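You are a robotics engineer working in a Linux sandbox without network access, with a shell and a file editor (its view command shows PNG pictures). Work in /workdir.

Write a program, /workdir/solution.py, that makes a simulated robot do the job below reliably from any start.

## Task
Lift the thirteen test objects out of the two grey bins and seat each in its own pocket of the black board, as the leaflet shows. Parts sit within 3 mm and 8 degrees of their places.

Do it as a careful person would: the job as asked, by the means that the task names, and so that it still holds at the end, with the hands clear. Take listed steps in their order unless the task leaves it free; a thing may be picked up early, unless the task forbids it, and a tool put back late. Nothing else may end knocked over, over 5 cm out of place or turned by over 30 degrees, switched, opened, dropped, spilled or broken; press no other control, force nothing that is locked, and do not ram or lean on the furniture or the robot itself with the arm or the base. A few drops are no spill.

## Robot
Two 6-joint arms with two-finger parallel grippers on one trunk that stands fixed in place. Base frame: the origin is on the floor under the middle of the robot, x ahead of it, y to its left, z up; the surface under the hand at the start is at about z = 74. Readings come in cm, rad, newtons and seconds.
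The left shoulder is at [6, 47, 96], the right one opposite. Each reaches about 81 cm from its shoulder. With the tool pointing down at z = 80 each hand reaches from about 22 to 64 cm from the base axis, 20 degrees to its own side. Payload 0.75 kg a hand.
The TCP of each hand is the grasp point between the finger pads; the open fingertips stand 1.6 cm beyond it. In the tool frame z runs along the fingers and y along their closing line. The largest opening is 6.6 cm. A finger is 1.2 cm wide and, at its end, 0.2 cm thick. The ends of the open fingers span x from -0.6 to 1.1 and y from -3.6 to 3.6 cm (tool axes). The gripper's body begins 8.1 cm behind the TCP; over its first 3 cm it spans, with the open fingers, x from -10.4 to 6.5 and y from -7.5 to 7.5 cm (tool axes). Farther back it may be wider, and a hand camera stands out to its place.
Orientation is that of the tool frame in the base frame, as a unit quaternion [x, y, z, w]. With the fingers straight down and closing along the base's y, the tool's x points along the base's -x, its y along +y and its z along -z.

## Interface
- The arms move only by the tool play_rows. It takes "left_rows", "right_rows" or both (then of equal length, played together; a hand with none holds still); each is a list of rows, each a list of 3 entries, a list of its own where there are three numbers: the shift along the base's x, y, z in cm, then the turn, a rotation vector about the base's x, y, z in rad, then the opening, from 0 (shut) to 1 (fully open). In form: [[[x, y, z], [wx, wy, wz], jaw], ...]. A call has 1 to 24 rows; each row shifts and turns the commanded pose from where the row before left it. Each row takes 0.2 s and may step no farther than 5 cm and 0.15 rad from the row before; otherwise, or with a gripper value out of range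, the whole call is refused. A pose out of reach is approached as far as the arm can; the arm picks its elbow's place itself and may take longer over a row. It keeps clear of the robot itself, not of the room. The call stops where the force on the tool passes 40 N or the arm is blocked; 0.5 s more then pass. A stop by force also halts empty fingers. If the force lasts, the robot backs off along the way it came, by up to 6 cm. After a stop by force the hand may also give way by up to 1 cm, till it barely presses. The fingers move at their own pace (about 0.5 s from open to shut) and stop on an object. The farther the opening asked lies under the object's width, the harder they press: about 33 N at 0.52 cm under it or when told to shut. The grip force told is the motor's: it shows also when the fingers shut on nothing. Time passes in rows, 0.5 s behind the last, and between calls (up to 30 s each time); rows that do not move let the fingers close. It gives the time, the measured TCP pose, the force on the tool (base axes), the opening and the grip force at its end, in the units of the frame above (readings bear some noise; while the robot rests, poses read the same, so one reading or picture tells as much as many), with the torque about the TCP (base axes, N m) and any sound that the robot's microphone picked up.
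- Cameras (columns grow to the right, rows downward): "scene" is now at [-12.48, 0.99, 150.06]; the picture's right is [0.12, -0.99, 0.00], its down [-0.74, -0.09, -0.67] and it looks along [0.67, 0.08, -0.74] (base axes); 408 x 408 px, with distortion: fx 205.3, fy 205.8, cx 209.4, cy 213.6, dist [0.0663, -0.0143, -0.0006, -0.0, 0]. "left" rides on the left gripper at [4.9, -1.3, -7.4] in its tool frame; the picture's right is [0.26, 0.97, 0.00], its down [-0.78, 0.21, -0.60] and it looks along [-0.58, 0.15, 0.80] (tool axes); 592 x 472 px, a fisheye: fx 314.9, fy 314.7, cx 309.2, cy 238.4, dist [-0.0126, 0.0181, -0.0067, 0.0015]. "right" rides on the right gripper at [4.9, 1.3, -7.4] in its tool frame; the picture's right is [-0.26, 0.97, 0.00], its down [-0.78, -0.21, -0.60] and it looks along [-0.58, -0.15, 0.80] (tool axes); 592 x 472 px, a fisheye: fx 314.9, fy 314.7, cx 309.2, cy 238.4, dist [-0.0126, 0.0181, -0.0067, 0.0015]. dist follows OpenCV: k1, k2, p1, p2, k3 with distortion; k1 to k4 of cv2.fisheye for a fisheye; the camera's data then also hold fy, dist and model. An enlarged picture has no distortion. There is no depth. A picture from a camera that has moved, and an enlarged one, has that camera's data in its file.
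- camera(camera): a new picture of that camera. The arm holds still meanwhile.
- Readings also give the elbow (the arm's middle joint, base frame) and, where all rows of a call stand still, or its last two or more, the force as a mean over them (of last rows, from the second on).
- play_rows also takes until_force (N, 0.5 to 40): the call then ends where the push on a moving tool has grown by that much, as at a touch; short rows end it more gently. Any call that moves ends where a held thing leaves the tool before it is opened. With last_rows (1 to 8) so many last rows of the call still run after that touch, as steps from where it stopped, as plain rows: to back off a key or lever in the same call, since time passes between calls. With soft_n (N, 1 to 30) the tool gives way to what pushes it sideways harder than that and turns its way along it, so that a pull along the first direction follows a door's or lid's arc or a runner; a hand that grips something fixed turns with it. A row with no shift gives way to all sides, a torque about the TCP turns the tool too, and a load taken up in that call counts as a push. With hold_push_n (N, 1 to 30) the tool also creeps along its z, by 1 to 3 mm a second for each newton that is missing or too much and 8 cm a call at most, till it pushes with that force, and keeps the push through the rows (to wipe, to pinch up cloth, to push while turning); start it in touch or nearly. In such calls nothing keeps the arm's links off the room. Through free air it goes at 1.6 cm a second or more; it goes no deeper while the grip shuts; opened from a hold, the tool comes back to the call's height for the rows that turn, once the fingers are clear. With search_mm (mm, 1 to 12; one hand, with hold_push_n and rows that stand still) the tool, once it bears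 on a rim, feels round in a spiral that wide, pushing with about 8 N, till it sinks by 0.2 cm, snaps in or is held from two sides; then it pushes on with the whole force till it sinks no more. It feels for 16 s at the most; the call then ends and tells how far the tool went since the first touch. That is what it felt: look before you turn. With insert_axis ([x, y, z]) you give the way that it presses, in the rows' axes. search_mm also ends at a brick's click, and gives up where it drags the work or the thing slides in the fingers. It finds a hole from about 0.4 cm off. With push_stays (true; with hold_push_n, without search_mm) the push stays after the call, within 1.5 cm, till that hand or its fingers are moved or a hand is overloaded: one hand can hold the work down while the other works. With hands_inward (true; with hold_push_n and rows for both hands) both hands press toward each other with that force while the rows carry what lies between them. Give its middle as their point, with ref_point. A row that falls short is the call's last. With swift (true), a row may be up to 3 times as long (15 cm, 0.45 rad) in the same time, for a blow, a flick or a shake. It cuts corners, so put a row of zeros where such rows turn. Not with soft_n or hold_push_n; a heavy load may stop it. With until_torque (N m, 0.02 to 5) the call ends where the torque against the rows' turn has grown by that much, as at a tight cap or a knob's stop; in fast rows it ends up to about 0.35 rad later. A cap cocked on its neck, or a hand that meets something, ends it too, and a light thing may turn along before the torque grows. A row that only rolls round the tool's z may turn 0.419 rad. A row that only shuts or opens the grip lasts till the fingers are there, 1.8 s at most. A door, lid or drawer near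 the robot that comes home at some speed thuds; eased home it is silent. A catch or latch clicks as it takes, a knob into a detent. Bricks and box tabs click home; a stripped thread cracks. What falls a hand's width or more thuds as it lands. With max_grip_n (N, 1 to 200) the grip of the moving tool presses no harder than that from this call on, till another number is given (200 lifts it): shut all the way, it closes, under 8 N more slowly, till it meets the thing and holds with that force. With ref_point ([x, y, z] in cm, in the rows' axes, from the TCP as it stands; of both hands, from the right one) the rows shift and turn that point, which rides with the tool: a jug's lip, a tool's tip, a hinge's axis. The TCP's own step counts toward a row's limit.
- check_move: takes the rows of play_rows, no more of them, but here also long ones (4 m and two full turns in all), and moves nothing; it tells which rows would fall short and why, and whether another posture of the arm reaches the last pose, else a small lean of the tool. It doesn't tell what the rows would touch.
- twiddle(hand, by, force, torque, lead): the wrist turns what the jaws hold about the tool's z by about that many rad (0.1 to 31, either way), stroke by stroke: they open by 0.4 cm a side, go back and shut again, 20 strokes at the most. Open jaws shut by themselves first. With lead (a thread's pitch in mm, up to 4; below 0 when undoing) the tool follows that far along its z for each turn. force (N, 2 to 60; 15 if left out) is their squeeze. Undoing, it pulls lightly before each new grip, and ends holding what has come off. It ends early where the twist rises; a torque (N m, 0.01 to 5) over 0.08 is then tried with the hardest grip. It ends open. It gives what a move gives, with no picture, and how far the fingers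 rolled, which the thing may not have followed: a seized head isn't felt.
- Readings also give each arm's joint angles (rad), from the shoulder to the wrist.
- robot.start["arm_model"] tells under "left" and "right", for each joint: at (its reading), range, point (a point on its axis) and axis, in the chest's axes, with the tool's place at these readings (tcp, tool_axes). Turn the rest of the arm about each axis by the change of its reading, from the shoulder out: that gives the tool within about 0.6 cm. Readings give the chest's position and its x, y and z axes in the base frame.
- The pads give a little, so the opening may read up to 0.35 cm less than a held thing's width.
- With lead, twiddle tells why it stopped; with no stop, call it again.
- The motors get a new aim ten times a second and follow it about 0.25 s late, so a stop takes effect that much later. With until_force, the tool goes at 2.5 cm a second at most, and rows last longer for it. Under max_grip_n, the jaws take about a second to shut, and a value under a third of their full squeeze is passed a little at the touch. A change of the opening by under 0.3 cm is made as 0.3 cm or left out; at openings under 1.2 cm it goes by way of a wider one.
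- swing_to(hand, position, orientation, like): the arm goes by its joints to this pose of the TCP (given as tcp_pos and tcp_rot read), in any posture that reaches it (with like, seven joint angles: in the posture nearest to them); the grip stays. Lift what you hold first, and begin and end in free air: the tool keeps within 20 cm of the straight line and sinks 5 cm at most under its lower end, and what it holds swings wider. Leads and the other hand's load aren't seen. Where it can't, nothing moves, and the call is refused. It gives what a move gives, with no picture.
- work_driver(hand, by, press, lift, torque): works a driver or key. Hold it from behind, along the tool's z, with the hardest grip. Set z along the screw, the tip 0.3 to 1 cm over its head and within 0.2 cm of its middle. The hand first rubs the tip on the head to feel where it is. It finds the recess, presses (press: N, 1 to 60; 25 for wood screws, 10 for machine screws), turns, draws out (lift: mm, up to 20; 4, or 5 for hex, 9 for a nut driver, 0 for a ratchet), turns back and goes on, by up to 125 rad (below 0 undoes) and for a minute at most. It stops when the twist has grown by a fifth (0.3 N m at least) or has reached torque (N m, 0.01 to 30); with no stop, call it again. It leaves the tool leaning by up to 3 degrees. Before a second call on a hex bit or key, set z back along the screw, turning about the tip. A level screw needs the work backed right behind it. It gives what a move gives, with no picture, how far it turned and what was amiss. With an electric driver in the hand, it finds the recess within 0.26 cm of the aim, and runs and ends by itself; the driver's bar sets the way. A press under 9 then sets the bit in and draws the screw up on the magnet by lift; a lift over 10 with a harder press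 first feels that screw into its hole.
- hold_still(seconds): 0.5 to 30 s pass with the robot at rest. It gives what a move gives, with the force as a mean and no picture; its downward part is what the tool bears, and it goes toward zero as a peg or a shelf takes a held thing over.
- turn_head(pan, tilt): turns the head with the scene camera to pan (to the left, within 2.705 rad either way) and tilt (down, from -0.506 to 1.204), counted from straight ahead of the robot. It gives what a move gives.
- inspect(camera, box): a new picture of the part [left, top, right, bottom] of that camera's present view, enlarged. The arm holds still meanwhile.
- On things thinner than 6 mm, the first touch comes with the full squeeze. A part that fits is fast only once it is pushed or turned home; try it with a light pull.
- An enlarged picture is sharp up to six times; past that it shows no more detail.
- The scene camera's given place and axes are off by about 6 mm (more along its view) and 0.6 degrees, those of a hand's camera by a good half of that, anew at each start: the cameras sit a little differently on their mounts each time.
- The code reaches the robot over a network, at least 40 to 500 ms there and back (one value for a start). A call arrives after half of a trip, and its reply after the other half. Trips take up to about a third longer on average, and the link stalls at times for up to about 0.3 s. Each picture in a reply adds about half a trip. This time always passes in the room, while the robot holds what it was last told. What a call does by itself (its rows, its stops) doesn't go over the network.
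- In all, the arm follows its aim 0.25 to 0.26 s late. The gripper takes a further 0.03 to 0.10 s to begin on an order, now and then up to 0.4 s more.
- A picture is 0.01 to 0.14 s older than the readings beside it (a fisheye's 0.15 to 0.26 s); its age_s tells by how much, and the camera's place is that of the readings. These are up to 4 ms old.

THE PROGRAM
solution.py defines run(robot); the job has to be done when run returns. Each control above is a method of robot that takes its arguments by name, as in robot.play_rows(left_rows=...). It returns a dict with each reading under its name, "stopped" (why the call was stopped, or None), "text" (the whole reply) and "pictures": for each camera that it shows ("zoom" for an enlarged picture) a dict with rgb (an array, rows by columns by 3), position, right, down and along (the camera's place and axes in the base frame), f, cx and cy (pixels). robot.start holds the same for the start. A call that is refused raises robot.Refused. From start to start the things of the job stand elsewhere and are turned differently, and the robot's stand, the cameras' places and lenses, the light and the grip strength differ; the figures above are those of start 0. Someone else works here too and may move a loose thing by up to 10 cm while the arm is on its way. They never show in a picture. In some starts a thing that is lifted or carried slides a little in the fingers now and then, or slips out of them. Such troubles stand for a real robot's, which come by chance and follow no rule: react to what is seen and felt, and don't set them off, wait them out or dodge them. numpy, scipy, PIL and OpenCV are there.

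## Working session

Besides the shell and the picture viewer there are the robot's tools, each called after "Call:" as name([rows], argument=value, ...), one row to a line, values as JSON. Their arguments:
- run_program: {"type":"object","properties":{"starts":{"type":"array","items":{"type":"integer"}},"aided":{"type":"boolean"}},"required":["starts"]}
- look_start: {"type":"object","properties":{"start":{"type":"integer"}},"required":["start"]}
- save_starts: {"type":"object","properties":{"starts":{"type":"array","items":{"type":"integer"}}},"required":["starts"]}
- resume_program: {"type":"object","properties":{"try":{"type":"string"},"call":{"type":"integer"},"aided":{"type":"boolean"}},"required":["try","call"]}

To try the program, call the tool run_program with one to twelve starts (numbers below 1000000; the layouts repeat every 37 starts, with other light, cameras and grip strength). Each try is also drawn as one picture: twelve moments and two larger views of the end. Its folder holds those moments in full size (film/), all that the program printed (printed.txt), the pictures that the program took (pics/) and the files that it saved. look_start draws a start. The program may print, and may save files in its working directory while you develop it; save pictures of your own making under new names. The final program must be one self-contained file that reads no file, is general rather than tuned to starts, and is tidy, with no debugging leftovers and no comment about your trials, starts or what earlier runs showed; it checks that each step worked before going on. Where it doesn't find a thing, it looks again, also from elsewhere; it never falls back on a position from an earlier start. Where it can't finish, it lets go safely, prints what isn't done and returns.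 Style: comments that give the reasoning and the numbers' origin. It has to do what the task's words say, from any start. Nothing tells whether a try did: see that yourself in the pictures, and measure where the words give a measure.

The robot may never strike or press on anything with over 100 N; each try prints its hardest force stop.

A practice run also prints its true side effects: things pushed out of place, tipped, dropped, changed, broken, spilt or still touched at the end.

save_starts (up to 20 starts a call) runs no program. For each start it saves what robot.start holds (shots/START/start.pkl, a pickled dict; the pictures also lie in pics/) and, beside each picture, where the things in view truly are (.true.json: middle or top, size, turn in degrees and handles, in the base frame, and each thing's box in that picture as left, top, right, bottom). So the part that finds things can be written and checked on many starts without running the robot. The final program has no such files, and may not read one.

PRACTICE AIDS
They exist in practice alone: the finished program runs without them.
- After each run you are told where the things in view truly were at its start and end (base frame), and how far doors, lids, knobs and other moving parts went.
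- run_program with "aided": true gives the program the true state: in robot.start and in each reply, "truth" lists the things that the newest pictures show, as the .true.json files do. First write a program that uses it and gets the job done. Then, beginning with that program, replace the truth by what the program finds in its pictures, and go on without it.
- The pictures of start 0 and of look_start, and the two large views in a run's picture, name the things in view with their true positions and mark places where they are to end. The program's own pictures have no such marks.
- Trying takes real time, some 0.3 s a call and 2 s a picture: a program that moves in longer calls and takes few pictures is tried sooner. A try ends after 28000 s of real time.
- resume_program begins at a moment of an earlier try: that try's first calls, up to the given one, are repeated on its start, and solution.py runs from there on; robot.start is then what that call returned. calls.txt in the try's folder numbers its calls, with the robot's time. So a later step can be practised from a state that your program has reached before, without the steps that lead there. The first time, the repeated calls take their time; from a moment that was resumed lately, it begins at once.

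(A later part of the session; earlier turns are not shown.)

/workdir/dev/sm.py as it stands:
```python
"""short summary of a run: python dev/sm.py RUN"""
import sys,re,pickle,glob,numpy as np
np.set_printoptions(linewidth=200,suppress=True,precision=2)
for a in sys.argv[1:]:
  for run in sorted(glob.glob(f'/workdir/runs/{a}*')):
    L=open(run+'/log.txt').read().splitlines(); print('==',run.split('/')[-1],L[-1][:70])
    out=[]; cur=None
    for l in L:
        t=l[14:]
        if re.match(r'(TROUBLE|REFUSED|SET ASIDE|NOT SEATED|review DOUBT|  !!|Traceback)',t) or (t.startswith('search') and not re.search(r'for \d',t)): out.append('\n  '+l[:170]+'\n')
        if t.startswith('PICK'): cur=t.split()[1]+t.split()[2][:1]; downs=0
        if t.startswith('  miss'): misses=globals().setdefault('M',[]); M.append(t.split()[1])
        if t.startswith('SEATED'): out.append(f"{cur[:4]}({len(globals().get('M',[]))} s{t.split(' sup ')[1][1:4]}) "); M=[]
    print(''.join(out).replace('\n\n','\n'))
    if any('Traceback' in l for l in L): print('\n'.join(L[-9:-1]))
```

```bash
cd /workdir && cat build.sh && ls -la . src dev | head -100 && wc -l src/*.py && python dev/sm.py 034 | head -150
```

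```text
#!/bin/bash
# build.sh -> dev/sol.py (library); build.sh final -> solution.py ; build.sh dev -> solution.py with logging
cd /workdir
python - "$1" <<'PY'
import glob,sys
text="\n\n\n".join(open(f).read().strip("\n") for f in sorted(glob.glob('src/p[0-9]_*.py')))+"\n"
open('dev/sol.py','w').write(text)
if sys.argv[1]=='final': open('solution.py','w').write(text)
if sys.argv[1]=='dev': open('solution.py','w').write(text+"\n\n"+open('dev/hooks.py').read())
PY
.:
total 164
drwxr-xr-x   8 agent agent   4096 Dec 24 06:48 .
drwxr-xr-x  22 root  root    4096 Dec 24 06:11 ..
-rwxr-xr-x   1 agent agent    461 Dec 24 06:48 build.sh
drwxr-xr-x   5 agent agent   4096 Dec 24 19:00 dev
drwxr-xr-x   2 agent agent   4096 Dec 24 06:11 pics
drwxr-xr-x 110 agent agent   4096 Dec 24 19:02 runs
drwxr-xr-x  14 agent agent   4096 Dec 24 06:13 shots
-rw-r--r--   1 agent agent 121546 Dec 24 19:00 solution.py
drwxr-xr-x   3 agent agent   4096 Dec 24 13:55 src
drwxr-xr-x   3 agent agent   4096 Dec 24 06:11 start0

dev:
total 122184
drwxr-xr-x 5 agent agent     4096 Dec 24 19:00 .
drwxr-xr-x 8 agent agent     4096 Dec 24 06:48 ..
drwxr-xr-x 2 agent agent     4096 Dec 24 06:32 __pycache__
-rw-r--r-- 1 agent agent  1462383 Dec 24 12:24 a.png
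-rw-r--r-- 1 agent agent   818659 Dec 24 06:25 b.png
-rw-r--r-- 1 agent agent      859 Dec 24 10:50 b1.py
-rw-r--r-- 1 agent agent     1371 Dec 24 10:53 b2.py
-rw-r--r-- 1 agent agent     2358 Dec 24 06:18 base.py
-rw-r--r-- 1 agent agent 98523702 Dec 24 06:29 bins0.pkl
-rw-r--r-- 1 agent agent    68318 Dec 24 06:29 board0.pkl
-rw-r--r-- 1 agent agent     1870 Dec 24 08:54 c1.py
-rw-r--r-- 1 agent agent     1019 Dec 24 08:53 c2.py
-rw-r--r-- 1 agent agent      946 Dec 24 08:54 c3.py
-rw-r--r-- 1 agent agent     1686 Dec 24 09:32 c4.py
-rw-r--r-- 1 agent agent     1208 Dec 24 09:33 c5.py
-rw-r--r-- 1 agent agent     2098 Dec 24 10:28 c6.py
-rw-r--r-- 1 agent agent      909 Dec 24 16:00 dr.py
-rw-r--r-- 1 agent agent     1391 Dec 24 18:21 ep.py
-rw-r--r-- 1 agent agent     1533 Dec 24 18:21 ep2.py
-rw-r--r-- 1 agent agent     1368 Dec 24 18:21 ep3.py
-rw-r--r-- 1 agent agent      656 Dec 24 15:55 er.py
-rw-r--r-- 1 agent agent     1594 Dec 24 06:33 f1.py
-rw-r--r-- 1 agent agent     3143 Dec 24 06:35 f2.py
-rw-r--r-- 1 agent agent     2710 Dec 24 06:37 finger.pkl
-rw-r--r-- 1 agent agent     1044 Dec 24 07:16 fr1.py
-rw-r--r-- 1 agent agent      397 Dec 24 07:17 fr2.py
-rw-r--r-- 1 agent agent      631 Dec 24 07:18 fr3.py
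-rw-r--r-- 1 agent agent      659 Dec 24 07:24 fr4.py
-rw-r--r-- 1 agent agent     2123 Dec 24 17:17 gp.py
-rw-r--r-- 1 agent agent     8718 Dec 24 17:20 hooks.py
-rw-r--r-- 1 agent agent     1391 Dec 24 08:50 ins.py
-rw-r--r-- 1 agent agent     1276 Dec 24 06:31 k1.py
-rw-r--r-- 1 agent agent     1038 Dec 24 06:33 k2.py
-rw-r--r-- 1 agent agent      742 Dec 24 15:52 ko.py
-rw-r--r-- 1 agent agent      452 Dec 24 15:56 ko2.py
-rw-r--r-- 1 agent agent     4650 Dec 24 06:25 lib0.py
-rw-r--r-- 1 agent agent     1646 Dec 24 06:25 m1.py
-rw-r--r-- 1 agent agent     5416 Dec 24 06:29 m2.py
-rw-r--r-- 1 agent agent     2846 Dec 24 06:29 m3.py
-rw-r--r-- 1 agent agent     3170 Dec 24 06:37 m4.py
-rw-r--r-- 1 agent agent     1021 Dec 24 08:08 mv.py
-rw-r--r-- 1 agent agent 18720899 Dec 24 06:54 objviews.pkl
-rw-r--r-- 1 agent agent     1247 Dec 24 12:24 ov.py
-rw-r--r-- 1 agent agent     1741 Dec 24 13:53 pl1.py
-rw-r--r-- 1 agent agent      449 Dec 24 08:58 pl2.py
-rw-r--r-- 1 agent agent      607 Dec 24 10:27 pl3.py
-rw-r--r-- 1 agent agent      130 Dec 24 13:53 pl4.py
-rw-r--r-- 1 agent agent      525 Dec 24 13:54 pl5.py
-rw-r--r-- 1 agent agent      561 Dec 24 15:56 pl6.py
-rw-r--r-- 1 agent agent  2198659 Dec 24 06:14 rights.png
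-rw-r--r-- 1 agent agent     1366 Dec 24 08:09 s1.py
-rw-r--r-- 1 agent agent     1989 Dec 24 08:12 s2.py
-rw-r--r-- 1 agent agent      455 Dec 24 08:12 s3.py
-rw-r--r-- 1 agent agent      981 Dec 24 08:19 s4.py
-rw-r--r-- 1 agent agent      763 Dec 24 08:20 s5.py
-rw-r--r-- 1 agent agent     1180 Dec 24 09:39 s6.py
-rw-r--r-- 1 agent agent     3362 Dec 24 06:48 sc.pkl
-rw-r--r-- 1 agent agent      278 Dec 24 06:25 scene0.pkl
-rw-r--r-- 1 agent agent  2688892 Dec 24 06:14 scenes.png
-rw-r--r-- 1 agent agent      966 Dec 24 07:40 sm.py
-rw-r--r-- 1 agent agent   112826 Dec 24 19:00 sol.py
-rw-r--r-- 1 agent agent   102415 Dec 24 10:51 sol_022.py
-rw-r--r-- 1 agent agent   103379 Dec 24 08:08 solution_013.py
drwxr-xr-x 3 agent agent     4096 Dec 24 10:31 src_ctx5
drwxr-xr-x 3 agent agent     4096 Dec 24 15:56 src_ctx7
-rw-r--r-- 1 agent agent     1076 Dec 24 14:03 tweak_drop.py
-rw-r--r-- 1 agent agent     1124 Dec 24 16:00 tweak_drop2.py
-rw-r--r-- 1 agent agent     1199 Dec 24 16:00 tweak_keepout.py
-rw-r--r-- 1 agent agent     1074 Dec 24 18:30 tweak_perch.py
-rw-r--r-- 1 agent agent     3407 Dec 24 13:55 tweak_pinch.py
-rw-r--r-- 1 agent agent     1357 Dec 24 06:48 v1.py
-rw-r--r-- 1 agent agent     1283 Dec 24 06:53 v2.py
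-rw-r--r-- 1 agent agent     1911 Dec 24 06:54 v3.py
-rw-r--r-- 1 agent agent     1445 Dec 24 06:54 v4.py
-rw-r--r-- 1 agent agent      696 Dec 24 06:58 v5.py
-rw-r--r-- 1 agent agent     1635 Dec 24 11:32 v6.py
-rw-r--r-- 1 agent agent     1151 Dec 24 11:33 v7.py
-rw-r--r-- 1 agent agent     1298 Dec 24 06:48 vl.py

src:
total 132
drwxr-xr-x 3 agent agent  4096 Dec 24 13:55 .
drwxr-xr-x 8 agent agent  4096 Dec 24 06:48 ..
drwxr-xr-x 2 agent agent  4096 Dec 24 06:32 __pycache__
   179 src/p1_geometry.py
   401 src/p2_models.py
   319 src/p3_vision.py
   260 src/p4_arm.py
   169 src/p5_plan.py
   245 src/p6_workplace.py
   447 src/p7_job.py
  2020 total
== 034_start1023 [ 486 1071.7] END real 942s in calls 850s
oval(2 s.96) tria(2 s.96) smal(2 s.00) cros(4 s.98) test(2 s.97) wood(3 s.91) t-sh(3 s.91) wood(5 s.00) test(2 s.99) rubb(4 s.98) hexa(3 s.85) half(8 s.80) stee(2 s.00) 
  [ 480 1054.0] review DOUBT steel cylinder no fit 
stee(0 s.91) 
== 034_start1024 [ 517 1257.5] END real 1105s in calls 1013s
oval(5 s.95) tria(3 s.98) smal(2 s.00) cros(5 s.97) test(3 s.85) wood(4 s.76) t-sh(5 s.98) wood(3 s.00) test(2 s.99) rubb(2 s.00) hexa(2 s.95) half(10 s.98) stee(2 s.00) 
  [ 511 1238.3] review DOUBT steel cylinder no fit 
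stee(0 s.97) 
== 034_start1025 [ 460  948.9] END real 857s in calls 770s
oval(4 s.98) tria(2 s.92) smal(3 s.00) 
  [ 164  350.1] search 56 2.0s for cross block ()  [('cross bl', [39.6, 6.7, 75.6], 1.0)] 13
  [ 164  350.1] TROUBLE the grip planned for the cross block no longer suits
cros(4 s.88) test(3 s.96) wood(2 s.94) t-sh(2 s.92) wood(2 s.00) test(2 s.99) rubb(2 s.99) hexa(2 s.92) half(2 s.90) stee(2 s.94) 
  [ 454  932.5] review DOUBT steel cylinder no fit 
stee(0 s.88) 
== 034_start1037 [ 473  991.1] END real 884s in calls 799s

  [   8    5.5] search 3 1.0s for small skittle ()  [('small sk', [53.4, 28.2, 77.6], 1.0)] 13
oval(3 s.98) tria(2 s.95) smal(3 s.00) cros(5 s.94) 
  [ 190  410.9] search 68 0.6s for test cube ()  [] 13
  [ 214  452.4] NOT SEATED test bar sup 0.98 off [ 0.12  0.17 -0.15  0.83 -0.61 -0.29] 
test(4 s.97) wood(5 s.90) t-sh(3 s.90) wood(2 s.00) test(2 s.99) rubb(2 s.93) hexa(3 s.96) half(2 s.81) stee(3 s.00) 
  [ 467  974.0] review DOUBT steel cylinder no fit 
stee(0 s.94) 
== 034_start1039 [ 483 1164.7] END real 1036s in calls 946s
oval(2 s.97) 
  [  68  172.0] search 23 0.7s for triangle block ()  [('triangle', [44.0, -28.2, 76.0], 1.0)] 13
  [  68  172.0] TROUBLE the grip planned for the triangle block no longer suits
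tria(3 s.96) smal(9 s.00) cros(2 s.90) test(3 s.97) wood(2 s.85) 
  [ 253  618.5] search 93 2.6s for t-shaped block ()  [] 13
t-sh(2 s.95) wood(3 s.00) test(2 s.99) rubb(2 s.99) hexa(3 s.94) half(2 s.88) stee(4 s.00) 
  [ 477 1146.1] review DOUBT steel cylinder no fit 
stee(0 s.99) 
== 034_start1043 [ 456  967.4] END real 882s in calls 782s
oval(3 s.92) tria(2 s.97) 
  [ 111  243.0] search 39 6.9s for t-shaped block ()  [('t-shaped', [62.8, 35.8, 76.0], 1.0)] 13
smal(2 s.00) cros(2 s.90) test(2 s.94) wood(2 s.89) t-sh(2 s.94) wood(2 s.00) test(2 s.99) rubb(2 s.93) hexa(3 s.97) 
  [ 419  891.8] NOT SEATED half-round block sup 0.99 off [-0.12  0.22  0.27  2.77  0.08  2.6 ] 
half(2 s.81) stee(4 s.00) 
  [ 450  951.5] review DOUBT steel cylinder no fit 
stee(0 s.99) 
== 034_start1046 [ 512 1131.5] END real 1077s in calls 926s
oval(2 s.91) tria(2 s.90) smal(3 s.96) cros(2 s.98) test(2 s.98) wood(2 s.00) t-sh(2 s.90) wood(3 s.00) test(4 s.93) rubb(2 s.00) hexa(2 s.94) half(3 s.76) stee(2 s.00) 
  [ 506 1113.8] review DOUBT steel cylinder no fit 
stee(0 s.90) 
== 034_start1047 [ 488 1000.1] END real 907s in calls 815s
oval(2 s.99) tria(2 s.97) smal(2 s.98) cros(2 s.93) test(2 s.98) wood(4 s.96) t-sh(2 s.96) wood(5 s.00) test(2 s.00) rubb(2 s.99) hexa(2 s.95) half(2 s.92) stee(2 s.98) 
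```

```bash
cd /workdir && cat src/p1_geometry.py && cat src/p2_models.py | head -220
```

```text
"""Seats the thirteen test objects in the pockets of the black board, row by row as the leaflet shows.

A hand can be a centimetre and several degrees from where it is read, and a pocket leaves under a
millimetre of play, so all is done by sight. The scene camera finds the board, the bins and the parts.
After each move near a part or a pocket, the hand's own camera tells where the hand truly is and how
the part lies in the fingers, and the next move is worked out from that. A part counts as seated only
once a picture shows it so; whatever has been moved, has slid or has slipped out is sought and taken anew.
"""

import copy
import itertools

import cv2
import numpy as np
from scipy.linalg import block_diag
from scipy.spatial import ConvexHull
from scipy.spatial.transform import Rotation

# ----------------------------------------------------------------------------------------------
# Geometry. Lengths are in cm, poses are 4 x 4 matrices.
# ----------------------------------------------------------------------------------------------

UP = np.array([0.0, 0.0, 1.0])
DEG = np.pi / 180


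def unit(v):
    return v / np.maximum(np.linalg.norm(v, axis=-1, keepdims=True), 1e-12)


def turn(rotvec):
    return Rotation.from_rotvec(rotvec).as_matrix()


def about(axis, angle):
    """The turn about x, y or z, given as 0, 1 or 2."""
    return turn(np.multiply.outer(angle, np.eye(3)[axis]))


def pose(R=np.eye(3), t=(0, 0, 0)):
    """One pose or a stack of them, as with the functions below."""
    T = np.zeros(np.broadcast_shapes(np.shape(R)[:-2], np.shape(t)[:-1]) + (4, 4))
    T[..., :3, :3], T[..., :3, 3], T[..., 3, 3] = R, t, 1
    return T


def flat_pose(x, y, z, yaw):
    return pose(about(2, yaw), (x, y, z))


def inverse(T):
    return np.linalg.inv(T)


def moved(T, points):
    return points @ T[..., :3, :3].swapaxes(-1, -2) + (T[:3, 3] if T.ndim == 2 else T[:, None, :3, 3])


def shifted(T, shift):
    return pose(T[..., :3, :3], T[..., :3, 3] + shift)


def nudged(T, step):
    """T shifted by step[:3] and turned about its own origin by the rotation vector step[3:]."""
    return pose(turn(step[..., 3:]) @ T[..., :3, :3], T[..., :3, 3] + step[..., :3])


def gap(T, base):
    """The step for which nudged(base, step) is T."""
    rotation = Rotation.from_matrix(T[..., :3, :3] @ base[..., :3, :3].swapaxes(-1, -2))
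    return np.concatenate([T[..., :3, 3] - base[..., :3, 3], rotation.as_rotvec()], -1)


def carried(T, lever):
    """Maps a small step in T's own axes to the step, in outer axes, of a point `lever` away from T."""
    M = np.zeros(np.shape(lever)[:-1] + (6, 6))
    M[..., :3, :3] = M[..., 3:, 3:] = T[..., :3, :3]
    M[..., :3, 3:] = np.cross(T[..., :3, :3], np.asarray(lever)[..., None], axis=-2)
    return M


def length(v):
    return np.linalg.norm(v, axis=-1)


def ring(a, b=None, n=48, span=2 * np.pi):
    """n points round a circle, or an ellipse with the half axes a and b, or an arc of one."""
    angle = np.linspace(0, span, n, endpoint=span < 6)
    return np.c_[a * np.cos(angle), (a if b is None else b) * np.sin(angle)]


def rectangle(w, h, y=0.0):
    return np.array([[w, h], [-w, h], [-w, -h], [w, -h]]) / 2 + [0, y]


def at_height(outline, z):
    return np.c_[outline, np.full(len(outline), z)]


def side_normals(outline):
    """Outward normals of the sides of an anticlockwise outline; side i starts at corner i."""
    along = unit(np.roll(outline, -1, 0) - outline)
    return np.c_[along[:, 1], -along[:, 0]]


def grown(outline, by):
    """The outline with each of its sides moved outward."""
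    after = side_normals(outline)
    before = np.roll(after, 1, 0)
    return outline + by * (after + before) / (1 + (after * before).sum(1))[:, None]


def inside(outline, points):
    """Which points lie within an outline: a ray from them crosses it an odd number of times."""
    a, b = outline, np.roll(outline, -1, 0)
    x, y = points[:, :1], points[:, 1:2]
    crosses = (a[:, 1] > y) != (b[:, 1] > y)
    slope = (b[:, 0] - a[:, 0]) / np.where(a[:, 1] == b[:, 1], 1, b[:, 1] - a[:, 1])
    return (crosses & (x < a[:, 0] + (y - a[:, 1]) * slope)).sum(1) % 2 == 1


def along_lines(starts, ends, step):
    """Points about `step` apart on straight lines, their directions and the line each is on."""
    total = np.r_[0, np.cumsum(length(ends - starts))]
    count = max(int(total[-1] / step), 1)
    s = (np.arange(count) + 0.5) * total[-1] / count
    line = np.searchsorted(total, s) - 1
    direction = unit(ends - starts)[line]
    return starts[line] + direction * (s - total[line])[:, None], direction, line


def along_loop(outline, z, step):
    corners = at_height(outline, z)
    return along_lines(corners, np.roll(corners, -1, 0), step)


class Convex:
    """A convex lump, kept as its face planes: it hides things and is kept clear of."""

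    def __init__(self, corners, planes=None):
        self.corners = np.asarray(corners, float)
        if planes is None:
            hull = ConvexHull(self.corners)
            self.corners = self.corners[hull.vertices]
            planes = np.unique(hull.equations.round(5), axis=0)
        self.planes = planes
        self.centre = (self.corners.min(0) + self.corners.max(0)) / 2
        self.radius = np.linalg.norm(self.corners - self.centre, axis=1).max()

    def at(self, T):
        normals = self.planes[:, :3] @ T[:3, :3].T
        return Convex(moved(T, self.corners), np.c_[normals, self.planes[:, 3] - normals @ T[:3, 3]])

    def distance(self, points):
        """Distance to the farthest face plane: exact beside a face, too small beside an edge."""
        return (points @ self.planes[:, :3].T + self.planes[:, 3]).max(-1)

    def hides(self, eye, points, margin):
        """Which lines of sight from eye to points pass through the lump grown by margin."""
        sight, to_centre = points - eye, self.centre - eye
        share = np.clip(sight @ to_centre / (sight * sight).sum(1), 0, 1)
        near = np.linalg.norm(sight * share[:, None] - to_centre, axis=1) < self.radius + max(margin, 0) * 2
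        if near.any():
            height = self.planes[:, :3] @ eye + self.planes[:, 3] - margin
            rate = sight[near] @ self.planes[:, :3].T
            meet = -height / np.where(np.abs(rate) < 1e-9, 1e-9, rate)
            enter = np.where(rate < 0, meet, 0).max(1)
            leave = np.where(rate >= 0, meet, 1).min(1)
            near[near] = enter < np.minimum(leave, 1)
        return near


def hidden(lumps, eye, points, margin):
    result = np.zeros(len(points), bool)
    for lump in lumps:
        result |= lump.hides(eye, points, margin)
    return result


# ----------------------------------------------------------------------------------------------
# The kit. Its dimensions and colours are measured from enlarged pictures, by fitting these models.
# Only shapes are given here: where anything stands is always taken from the present pictures.
# ----------------------------------------------------------------------------------------------

TABLE_Z = 74.0  # from the task's description
BEVEL = 0.05  # the parts' edges are broken by this much, which shrinks their outlines

# An edge sample carries a key: the way log(RGB) changes from outside to inside. As a difference
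# of logarithms it doesn't depend on exposure or colour cast. The zero key takes any change.
ANY, DARKER, LIGHTER = np.zeros(3), -np.ones(3) / 3 ** 0.5, np.ones(3) / 3 ** 0.5


def chroma(rgb):
    """A colour without its brightness."""
    logs = np.log(np.asarray(rgb, np.float32) + 12)  # 12 keeps the grain of black from growing
    return logs - logs.mean(-1, keepdims=True)


def edge_samples(eye, points, directions, outward, keys, keep=True):
    """Rows of point, direction and key; the direction is such that direction x sight is outward."""
    sign = np.sign((np.cross(directions, points - eye) * outward).sum(1, keepdims=True) + 1e-12)
    rows = np.c_[points, directions * sign, np.broadcast_to(keys, points.shape)]
    return rows[np.broadcast_to(keep, len(rows))]


class Model:
    """Something that can be fitted to a picture: it has `lumps`, and `edges(eye, step)` gives its edge samples."""

    CLARITY = 1.0  # how much of its outline shows, compared with that of a coloured block


class Solid(Model):
    """A test object, in a frame at half its height with z up as it sits in its pocket.

    downs: the directions that can point down when it lies on something flat.
    pinches: (closing axis, middle of the two contacts, width, cost) of the ways to grip it. Parallel
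    flats cost nothing; the cost grows with how easily the solid could twist or slip from the pinch.
    """

    axial = False  # looks the same at any turn about z

    def __init__(self, name, rgb, outline, height, lumps, downs, pinches):
        self.name, self.outline, self.height, self.lumps = name, outline, height, lumps
        self.chroma = chroma(rgb)
        self.coloured = np.linalg.norm(self.chroma) > 0.2  # the grey and white parts have under 0.1
        self.key = unit(self.chroma) if self.coloured else ANY
        self.hull = Convex(np.vstack([lump.corners for lump in lumps]))
        self.downs = [-UP] + [unit(np.array(d, float)) for d in downs]
        self.pinches = [(unit(np.array(a, float)), np.array(m, float), w, c) for a, m, w, c in pinches]
        self.twins = self.find_twins()
        spins = about(2, np.arange(0, 360, 10) * DEG) if self.axial else [np.eye(3)]
        self.turns = pose(np.array([spin @ twin for twin in self.twins for spin in spins]))

    def find_twins(self):
        """The turns after which the solid looks the same."""
        spins = [turn(UP * a) for a in np.arange(0, 360, 30) * DEG]
        tips = [turn(np.array(v) * 90 * DEG) for v in
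                ((0, 0, 0), (2, 0, 0), (1, 0, 0), (-1, 0, 0), (0, 1, 0), (0, -1, 0))]
        corners = self.hull.corners
        return [R for R in (s @ t for t in tips for s in spins[:1 if self.axial else None])
                if np.abs(self.hull.distance(corners @ R.T)).max() < 0.03]

    def like(self, T, other):
        """Of the poses that look the same as T, the one least turned from `other`."""
        options = [T[:3, :3] @ twin for twin in self.twins]
        if self.axial:
            spins = [R.T @ other[:3, :3] for R in options]
            options = [R @ turn(UP * np.arctan2(s[1, 0] - s[0, 1], s[0, 0] + s[1, 1]))
                       for R, s in zip(options, spins)]
        return pose(max(options, key=lambda R: np.trace(R.T @ other[:3, :3])), T[:3, 3])

    def resting(self, down, x, y, floor, yaw):
        """The pose on a level floor with the direction `down` pointing down."""
        tip = Rotation.align_vectors([-UP], [down])[0].as_matrix()
        return pose(turn(UP * yaw) @ tip, (x, y, floor + (self.hull.corners @ down).max()))

    def slants(self):
        """Downward directions about 20 degrees apart that all look different, for a solid that lies askew."""
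        z, spiral = np.linspace(-1, 1, 400), np.arange(400) * 2.4  # the golden angle spreads them evenly
        kept = []
        for down in np.c_[np.sqrt(1 - z * z) * np.cos(spiral), np.sqrt(1 - z * z) * np.sin(spiral), z]:
            if all((self.turns[:, :3, :3] @ down @ other).max() < np.cos(18 * DEG) for other in kept):
                kept.append(down)
        return kept

    def yaws(self, down, step):
        """The turns about the vertical that give different looks, about `step` apart."""
        if self.axial and abs(down[2]) > 0.9:
            return np.zeros(1)
        order = sum(twin @ down @ down > 0.99 for twin in self.twins)
        order = len(self.twins) if self.axial else order
        return np.linspace(0, 2 * np.pi / order, int(np.ceil(2 * np.pi / order / step)), endpoint=False)

    def edges(self, eye, step):
        """Samples `step` apart of the edges that show from `eye`, less those that the solid itself hides."""
        rows = self.raw_edges(eye, step)
        if len(self.lumps) > 1:
            rows = rows[~hidden(self.lumps, eye, rows[:, :3], -0.08)]
            # An outline seen against the solid itself shows no change of colour.
            beside = rows[:, :3] + 0.15 * unit(np.cross(rows[:, 3:6], rows[:, :3] - eye))
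            rows[hidden(self.lumps, eye, beside + 8 * unit(beside - eye), 0), 6:] = ANY
        return rows

    def creases(self, eye, points, directions, a, b, sharp=True):
        """Samples of the visible edges between faces with the normals a and b."""
        facing_a, facing_b = ((unit(eye - points) * normal).sum(1) for normal in (a, b))
        rim = (facing_a > 0) != (facing_b > 0)
        # A broken edge shows as an outline where its bevel meets the face that is seen more steeply.
        flatter = np.where((np.abs(facing_a) < np.abs(facing_b))[:, None], a, b)
        inward = -unit(a + b - flatter * ((a + b) * flatter).sum(1, keepdims=True))
        points = points + BEVEL * inward * (rim & sharp)[:, None]
        # A crease beside a face that is seen within 3 degrees of edgewise merges with the outline.
        return edge_samples(eye, points, directions, a + b, self.key * rim[:, None],
                            rim | (sharp & (np.minimum(facing_a, facing_b) > 0.05)))


class Prism(Solid):
    """An outline drawn up to a height; one that isn't convex comes with its convex pieces."""

    def __init__(self, name, rgb, outline, height, downs, pinches, pieces=None):
        lumps = [Convex(np.vstack([at_height(p, height / 2), at_height(p, -height / 2)]))
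                 for p in pieces or [outline[::1 + len(outline) // 24]]]
        super().__init__(name, rgb, outline, height, lumps, downs, pinches)

    def raw_edges(self, eye, step):
        sides, half = at_height(side_normals(self.outline), 0), self.height / 2
        rows = []
        for end in (1, -1):
            points, directions, side = along_loop(self.outline, end * half, step)
            rows.append(self.creases(eye, points, directions, sides[side], np.tile(end * UP, (len(side), 1))))
        before = np.roll(sides, 1, 0)
        sharp = (sides * before).sum(1) < 0.9
        sight = eye - at_height(self.outline, 0)
        shown = sharp | (((sight * sides).sum(1) > 0) != ((sight * before).sum(1) > 0))
        if shown.any():
            corners = self.outline[shown]
            points, directions, i = along_lines(at_height(corners, -half), at_height(corners, half), step)
            rows.append(self.creases(eye, points, directions, sides[shown][i], before[shown][i], sharp[shown][i]))
        return np.vstack(rows)


class Turned(Solid):
    """A lathe-turned solid. Its profile runs from foot to top as (radius, height above the foot).

    It is convex between the profile's points `cuts`; the rings at the points `creased` show as lines."""

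    axial = True
    CLARITY = 0.8  # rounded sides of a dull colour shade off into what is behind them

    def __init__(self, name, rgb, profile, cuts, creased, pinches):
        height = profile[-1][1]
        self.profile, self.creased = np.array(profile, float) - [0, height / 2], creased
        lumps = [Convex(np.vstack([at_height(ring(r, n=16), z) for r, z in self.profile[a:b + 1]]))
                 for a, b in zip([0] + cuts, cuts + [len(profile)])]
        super().__init__(name, rgb, ring(self.profile[:, 0].max()), height, lumps, [(1, 0, 0)], pinches)

    def raw_edges(self, eye, step):
        slopes = np.vstack([[0, -1], side_normals(self.profile)[:-1], [0, 1]])
        rows = []

        def swept(radial, z, angle):
            return np.c_[radial * np.cos(angle), radial * np.sin(angle), z + 0 * angle]

        for i, ((r, z), a, b) in enumerate(zip(self.profile, slopes[:-1], slopes[1:])):
            angle = np.linspace(0, 2 * np.pi, int(2 * np.pi * r / step) + 1, endpoint=False)
            points, sight = swept(r, z, angle), eye - swept(r, z, angle)
            na, nb = swept(*a, angle), swept(*b, angle)
            sees_a, sees_b = (sight * na).sum(1) > 0, (sight * nb).sum(1) > 0
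            rim = (sees_a != sees_b) & (a[0] * b[1] - a[1] * b[0] > 0)
            rows.append(edge_samples(eye, points, swept(1, 0, angle + np.pi / 2), na + nb, self.key * rim[:, None],
                                     rim | (sees_a & sees_b & (i in self.creased))))
        # The sides' outlines lie where the surface's normal is square to the line of sight.
        points, along, i = along_lines(at_height(self.profile[:-1], 0), at_height(self.profile[1:], 0), step)
        r, z, nr, nz = points[:, 0], points[:, 1], slopes[i + 1, 0], slopes[i + 1, 1]
        cosine = (r - nz * (eye[2] - z) / np.maximum(nr, 1e-6)) / max(np.hypot(eye[0], eye[1]), 1e-6)
        for side in (1, -1):
            angle = np.arctan2(eye[1], eye[0]) + side * np.arccos(np.clip(cosine, -1, 1))
            rows.append(edge_samples(eye, swept(r, z, angle), swept(along[:, 0], along[:, 1], angle),
                                     swept(nr, nz, angle), self.key, np.abs(cosine) < 1))
        return np.vstack(rows)


class Ball(Solid):
    """Any turn of a ball is its twin, so its one pinch serves from every side."""

    axial = True

    def __init__(self, name, rgb, radius):
        self.radius = radius
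        shell = np.vstack([at_height(ring(radius * np.cos(a), n=12), radius * np.sin(a))
                           for a in np.linspace(-88, 88, 9) * DEG])
        super().__init__(name, rgb, ring(radius), 2 * radius, [Convex(shell)], [],
                         [((0, 1, 0), (0, 0, 0), 2 * radius, 0)])
        self.turns = pose(np.array([about(2, spin * DEG) @ about(1, tip * DEG)
                                    for spin in range(0, 360, 10) for tip in range(-60, 61, 5)]))

    def like(self, T, other):
        return pose(other[:3, :3], T[:3, 3])

    def raw_edges(self, eye, step):
        share = self.radius / np.linalg.norm(eye)
        across = np.linalg.svd(eye[None])[2][1:]
        outward = ring(1, n=int(2 * np.pi * self.radius / step)) @ across
        points = eye * share ** 2 + outward * self.radius * np.sqrt(1 - share ** 2)
        return edge_samples(eye, points, np.cross(unit(eye), outward), outward, self.key)


def block_pinches(height, *ways):
    """Pinches across an upright block at (angle, x, y, width, cost).

    The pads take it 2.3 cm above its foot, which keeps the fingertips off the board as it is
    seated, or at half height, which suits a block that has to be stood up again, or just under
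    its top, which gains a little reach."""
    return [((np.cos(a * DEG), np.sin(a * DEG), 0), (x, y, z), w, cost + extra)
            for a, x, y, w, cost in ways for z, extra in ((2.3 - height / 2, 0), (0, 1), (height / 2 - 0.45, 5))]


def cuboid(name, rgb, width, depth, height):
    downs = [(1, 0, 0), (0, 1, 0)] if width != depth else []
```

```bash
cd /workdir && sed -n 220,401p src/p2_models.py
```

```text
    downs = [(1, 0, 0), (0, 1, 0)] if width != depth else []
    pinches = block_pinches(height, (0, 0, 0, width, 0.3 * (width > depth)), (90, 0, 0, depth, 0))
    return Prism(name, rgb, rectangle(width, depth), height, downs, pinches + [(UP, (0, 0, 0), height, 0)])


def make_solids():
    quarter = np.array([[2.2, -0.8], [2.2, 0.8], [0.8, 0.8]])
    cross = np.vstack([quarter @ turn(UP * k * np.pi / 2)[:2, :2].T for k in range(4)])
    tee = np.array([[2.2, -0.8], [2.2, 0.8], [-2.2, 0.8], [-2.2, -0.8],
                    [-0.8, -0.8], [-0.8, -2.4], [0.8, -2.4], [0.8, -0.8]])
    triangle = ring(2.6, n=3) @ turn(UP * np.pi / 2)[:2, :2].T
    half_round = ring(2.3, n=17, span=np.pi) - [0, 1.0]
    return [
        # A pinch that is askew to the oval's long axis gains reach, but squeezing turns the oval unless friction
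        # holds it, which takes a coefficient of about 0.12 for each 10 degrees.
        Prism("oval block", (68, 150, 147), ring(2.4, 1.4), 3.0, [(0, 1, 0)],
              block_pinches(3.0, (90, 0, 0, 2.8, 0), (0, 0, 0, 4.8, 1), (8, 0, 0, 4.77, 2), (15, 0, 0, 4.69, 4.5),
                            (20, 0, 0, 4.6, 18)) + [(UP, (0, 0, 0), 3.0, 0)]),
        Prism("triangle block", (78, 145, 95), triangle, 3.2, [(0, -1, 0)],
              block_pinches(3.2, (90, 0, 0.65, 3.9, 0))
              + [(UP, (0, 0, 0), 3.2, 0), ((1, 0, 0), (0, -0.2, 0), 4.0, 25)]),
        Turned("small skittle", (190, 187, 180),
               [(1.25, 0), (1.35, 0.1), (1.35, 3.0), (1.15, 3.7), (0.62, 4.45), (0.62, 4.8),
                (0.9, 5.3), (0.88, 5.85), (0.55, 6.4)], [4, 5], [4, 5, 8],
               [((0, 1, 0), (0, 0, -0.8), 2.7, 0), ((0, 1, 0), (0, 0, 2.3), 1.8, 5)]),
        Prism("cross block", (195, 163, 60), cross, 3.2, [(1, 0, 0), (1, 1, 0)],
              block_pinches(3.2, (0, 0, 0, 4.4, 0), (45, 0.7, -0.7, 4.24, 4)) + [(UP, (0, 0, 0), 3.2, 0)],
              [rectangle(4.4, 1.6), rectangle(1.6, 4.4)]),
        cuboid("test bar", (130, 90, 68), 4.8, 2.1, 3.0),
        Ball("wooden ball", (205, 117, 95), 2.1),
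        Prism("t-shaped block", (114, 82, 140), tee, 3.2, [(0, 1, 0), (0, -1, 0), (1, 0, 0), (1.6, -1.4, 0)],
              block_pinches(3.2, (0, 0, 0, 4.4, 0), (90, 0, -0.8, 3.2, 0)) + [(UP, (0, -0.3, 0), 3.2, 0)],
              [rectangle(4.4, 1.6), rectangle(1.6, 3.2, -0.8)]),
        Turned("wooden spool", (180, 146, 107),
               [(1.58, 0), (1.7, 0.12), (1.7, 1.4), (1.0, 1.7), (1.0, 2.7), (1.7, 3.0), (1.7, 4.28), (1.58, 4.4)],
               [3, 4], [1, 2, 5, 6], [((0, 1, 0), (0, 0, 1.5), 3.4, 0), (UP, (0, 0, 0), 4.4, 0)]),
        cuboid("test cube", (175, 69, 63), 3.2, 3.2, 3.2),
        cuboid("rubber slab", (103, 104, 112), 5.0, 1.4, 2.8),
        Prism("hexagon block", (69, 100, 160), ring(2.0, n=6), 3.4, [(0, 1, 0)],
              block_pinches(3.4, (90, 0, 0, 3.46, 0), (0, 0, 0, 4.0, 2)) + [(UP, (0, 0, 0), 3.4, 0)]),
        Prism("half-round block", (200, 135, 148), half_round, 3.2, [(0, -1, 0), (0, 1, 0)],
              block_pinches(3.2, (90, 0, 0.15, 2.3, 0), (0, 0, -0.4, 4.5, 3)) + [(UP, (0, 0, 0), 3.2, 0)]),
        Turned("steel cylinder", (118, 122, 125), [(0.88, 0), (1.0, 0.12), (1.0, 4.68), (0.88, 4.8)], [], [1, 2],
               [((0, 1, 0), (0, 0, 1.0), 2.0, 0), ((0, 1, 0), (0, 0, 0), 2.0, 0.5)]),
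    ]


SOLIDS = make_solids()  # in the leaflet's order: far row, middle row, near row, each from the right


class Board(Model):
    """The black board, in a frame in the middle of its top: x to the robot's right, y away from it."""

    name = "board"
    TOP_Z = TABLE_Z + 1.8
    DEPTH, PLAY, CHAMFER, PITCH = 1.17, 0.075, 0.15, 7.0  # of the pockets

    def __init__(self):
        self.outline = rectangle(35, 21)
        self.lumps = [Convex(np.vstack([at_height(self.outline, z) for z in (0, TABLE_Z - self.TOP_Z)]))]
        # What hides the foot of a part in its pocket.
        self.rim = Convex(np.vstack([at_height(self.outline, z) for z in (-0.25, -2)]))
        places = [(x * self.PITCH, y * self.PITCH) for y, count in ((1, 4), (0, 5), (-1, 4))
                  for x in (count - 1) / 2 - np.arange(count)]
        self.places = dict(zip(SOLIDS, np.array(places)))
        # The ball's pocket is narrower than the ball, which only dips into it.
        self.pockets = {s: grown(s.outline, -0.1 if isinstance(s, Ball) else self.PLAY) + place
                        for s, place in self.places.items()}
        self.filled = set()  # the solids whose pockets no longer show

    def seat(self, solid):
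        return pose(t=(*self.places[solid], solid.height / 2 - self.DEPTH))

    def edges(self, eye, step):
        """The board's outline and its empty pockets, whose floors have their parts' colours."""

        def seen_through(opening, z, p):
            return inside(opening, p + (eye - p) * ((z - p[:, 2]) / (eye[2] - p[:, 2]))[:, None])

        points, directions, side = along_loop(self.outline, 0, 2 * step)
        outward = at_height(side_normals(self.outline)[side], 0)
        points[((eye - points) * outward).sum(1) > 0, 2] = TABLE_Z - self.TOP_Z  # a near side shows its foot
        rows = [edge_samples(eye, points, directions, outward, DARKER)]
        for solid, wall in self.pockets.items():
            if solid in self.filled:
                continue
            floor_key = solid.key if solid.coloured else LIGHTER
            mouth, normals = grown(wall, self.CHAMFER), at_height(side_normals(wall), 0)
            for outline, z in ((mouth, 0), (wall, -self.CHAMFER), (wall, -self.DEPTH)):
                points, directions, side = along_loop(outline, z, step)
                lean = ((eye - points) * normals[side]).sum(1) / (eye[2] - z)
                # Over the near rim the coloured floor shows, or else the dark far wall.
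                over_floor = seen_through(wall, -self.DEPTH, points)
                keys = np.where(((lean > 0) & over_floor | (z == -self.DEPTH))[:, None], floor_key, DARKER)
                if z == 0:  # seen flatter than 45 degrees, the chamfer hides itself
                    keep = lean > 1
                elif z == -self.CHAMFER:
                    keep = seen_through(mouth, 0, points) & (np.abs(lean) > 0.1)
                else:
                    keep = seen_through(mouth, 0, points) & seen_through(wall, -self.CHAMFER, points) & (lean < -0.1)
                rows.append(edge_samples(eye, points, directions, normals[side], keys, keep))
        return np.vstack(rows)


class Bin(Model):
    """A grey bin with sloping walls, in a frame in the middle of its floor, with the board's axes."""

    name = "bin"
    FLOOR_Z, DEPTH, WALL = TABLE_Z + 0.4, 4.02, 0.28
    OFFSET = 33.5  # from the board's middle to that of a bin which stands 2 cm beside it

    def __init__(self):
        self.floor, self.rim = rectangle(23.86, 24.84), rectangle(27.96, 28.9)
        loops = [at_height(self.floor, 0), at_height(grown(self.floor, 0.1), TABLE_Z - self.FLOOR_Z),
                 at_height(self.rim, self.DEPTH), at_height(grown(self.rim, -self.WALL), self.DEPTH)]
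        self.lumps = [Convex(np.vstack([loop[[i - 1, i]] for loop in loops])) for i in range(4)]

    def edges(self, eye, step):
        # The rim stands out by its colour, which is cooler than the table's and than that of its outer walls.
        points, directions, side = along_loop(self.rim, self.DEPTH, 1.5 * step)
        outward = at_height(side_normals(self.rim)[side], 0)
        return edge_samples(eye, points, directions, outward, unit(np.array([-0.5, -0.3, 0.8])))


class Gripper(Model):
    """The hand in the tool frame. A finger is a wedge whose tip is 1 cm wide and 0.17 cm thick."""

    name = "fingers"
    FULL, TIP_Z = 6.6, 1.72
    PAD = np.array([0.3, 0, 1.0])  # the point between the pads that is put on a pinch
    # Cuts across a finger: z, the span in x, and the span outward from the pad.
    CUTS = np.array([(TIP_Z, -0.17, 0.83, 0.0, 0.17), (-3.6, -2.0, 1.9, 0.49, 2.5), (-4.6, -2.7, 2.65, 0.58, 2.75),
                     (-5.4, -2.7, 2.65, 0.65, 2.75), (-6.0, -2.0, 2.0, 0.7, 2.75), (-7.6, -2.0, 2.0, 0.7, 2.75)])

    def __init__(self, side):
        self.width = self.FULL
        self.finger = self.corners(self.CUTS)
        self.pieces = [(sign, Convex(self.finger[a:b].reshape(-1, 3) * [1, sign, 1]))
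                       for sign in (1, -1) for a, b in ((0, 2), (1, 6))]
        # The rail, the hand camera, the bracket on the other side, and the motor up to the wrist.
        y0, y1 = -1.3 * side - 1.3, -1.3 * side + 1.3
        self.body = np.vstack([self.skin(self.corners(cuts), 1.2) for cuts in (
            [(-7.3, -2.6, 2.6, -7.5, 7.5), (-10, -2.6, 2.6, -7.5, 7.5)],
            [(-6.0, 3.9, 4.6, y0, y1), (-7.3, 3.2, 6.5, y0, y1), (-10, 3.2, 6.5, y0, y1)],
            [(-8.6, -11.2, -3, -2.5, 2.5), (-13.5, -11.2, -3, -2.5, 2.5)])]
            + [self.skin(self.corners([(-13, -3.5, 3.5, -3.5, 3.5), (-23, -3.5, 3.5, -3.5, 3.5)]), 5)])
        self.finger_skin = np.vstack([self.skin(self.finger[:2], 0.5), self.skin(self.finger[1:], 1.0)])

    @staticmethod
    def corners(cuts):
        return np.array([[(x0, y0, z), (x1, y0, z), (x1, y1, z), (x0, y1, z)] for z, x0, x1, y0, y1 in cuts])

    @staticmethod
    def skin(cuts, step):
        """Points about `step` apart round a stack of four-cornered cuts."""
        points = []
        for a, b in zip(cuts[:-1], cuts[1:]):
            for share in np.linspace(0, 1, int(abs(b[0, 2] - a[0, 2]) / step) + 2):
                loop = a + (b - a) * share
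                points += [loop, along_lines(loop, np.roll(loop, -1, 0), 1.6 * step)[0]]
        return np.vstack(points)

    def points(self, width):
        """Points round the hand, for one opening or a stack of them."""
        finger = self.finger_skin + np.multiply.outer(width, [[0, 0.5, 0]])
        body = np.broadcast_to(self.body, np.shape(width) + self.body.shape)
        return np.concatenate([finger, finger * [1, -1, 1], body], -2)

    @property
    def lumps(self):
        return [piece.at(pose(t=(0, sign * self.width / 2, 0))) for sign, piece in self.pieces]

    def edges(self, eye, step):
        """The three lines that outline each open finger's end in the hand camera."""
        tip, root = self.finger[0], self.finger[1]
        points, directions, line = along_lines(np.array([tip[2], tip[1], tip[0]]),
                                               np.array([tip[2] + 0.65 * (root[2] - tip[2]), tip[0], root[0]]), step)
        outward = np.array([(1, 1, 0), (0, -1, 1), (-1, -1, 0)])[line]
        return np.vstack([edge_samples(eye, (points + [0, self.width / 2, 0]) * mirror, directions * mirror,
                                       outward * mirror, DARKER) for mirror in ([1, 1, 1], [1, -1, 1])])
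```

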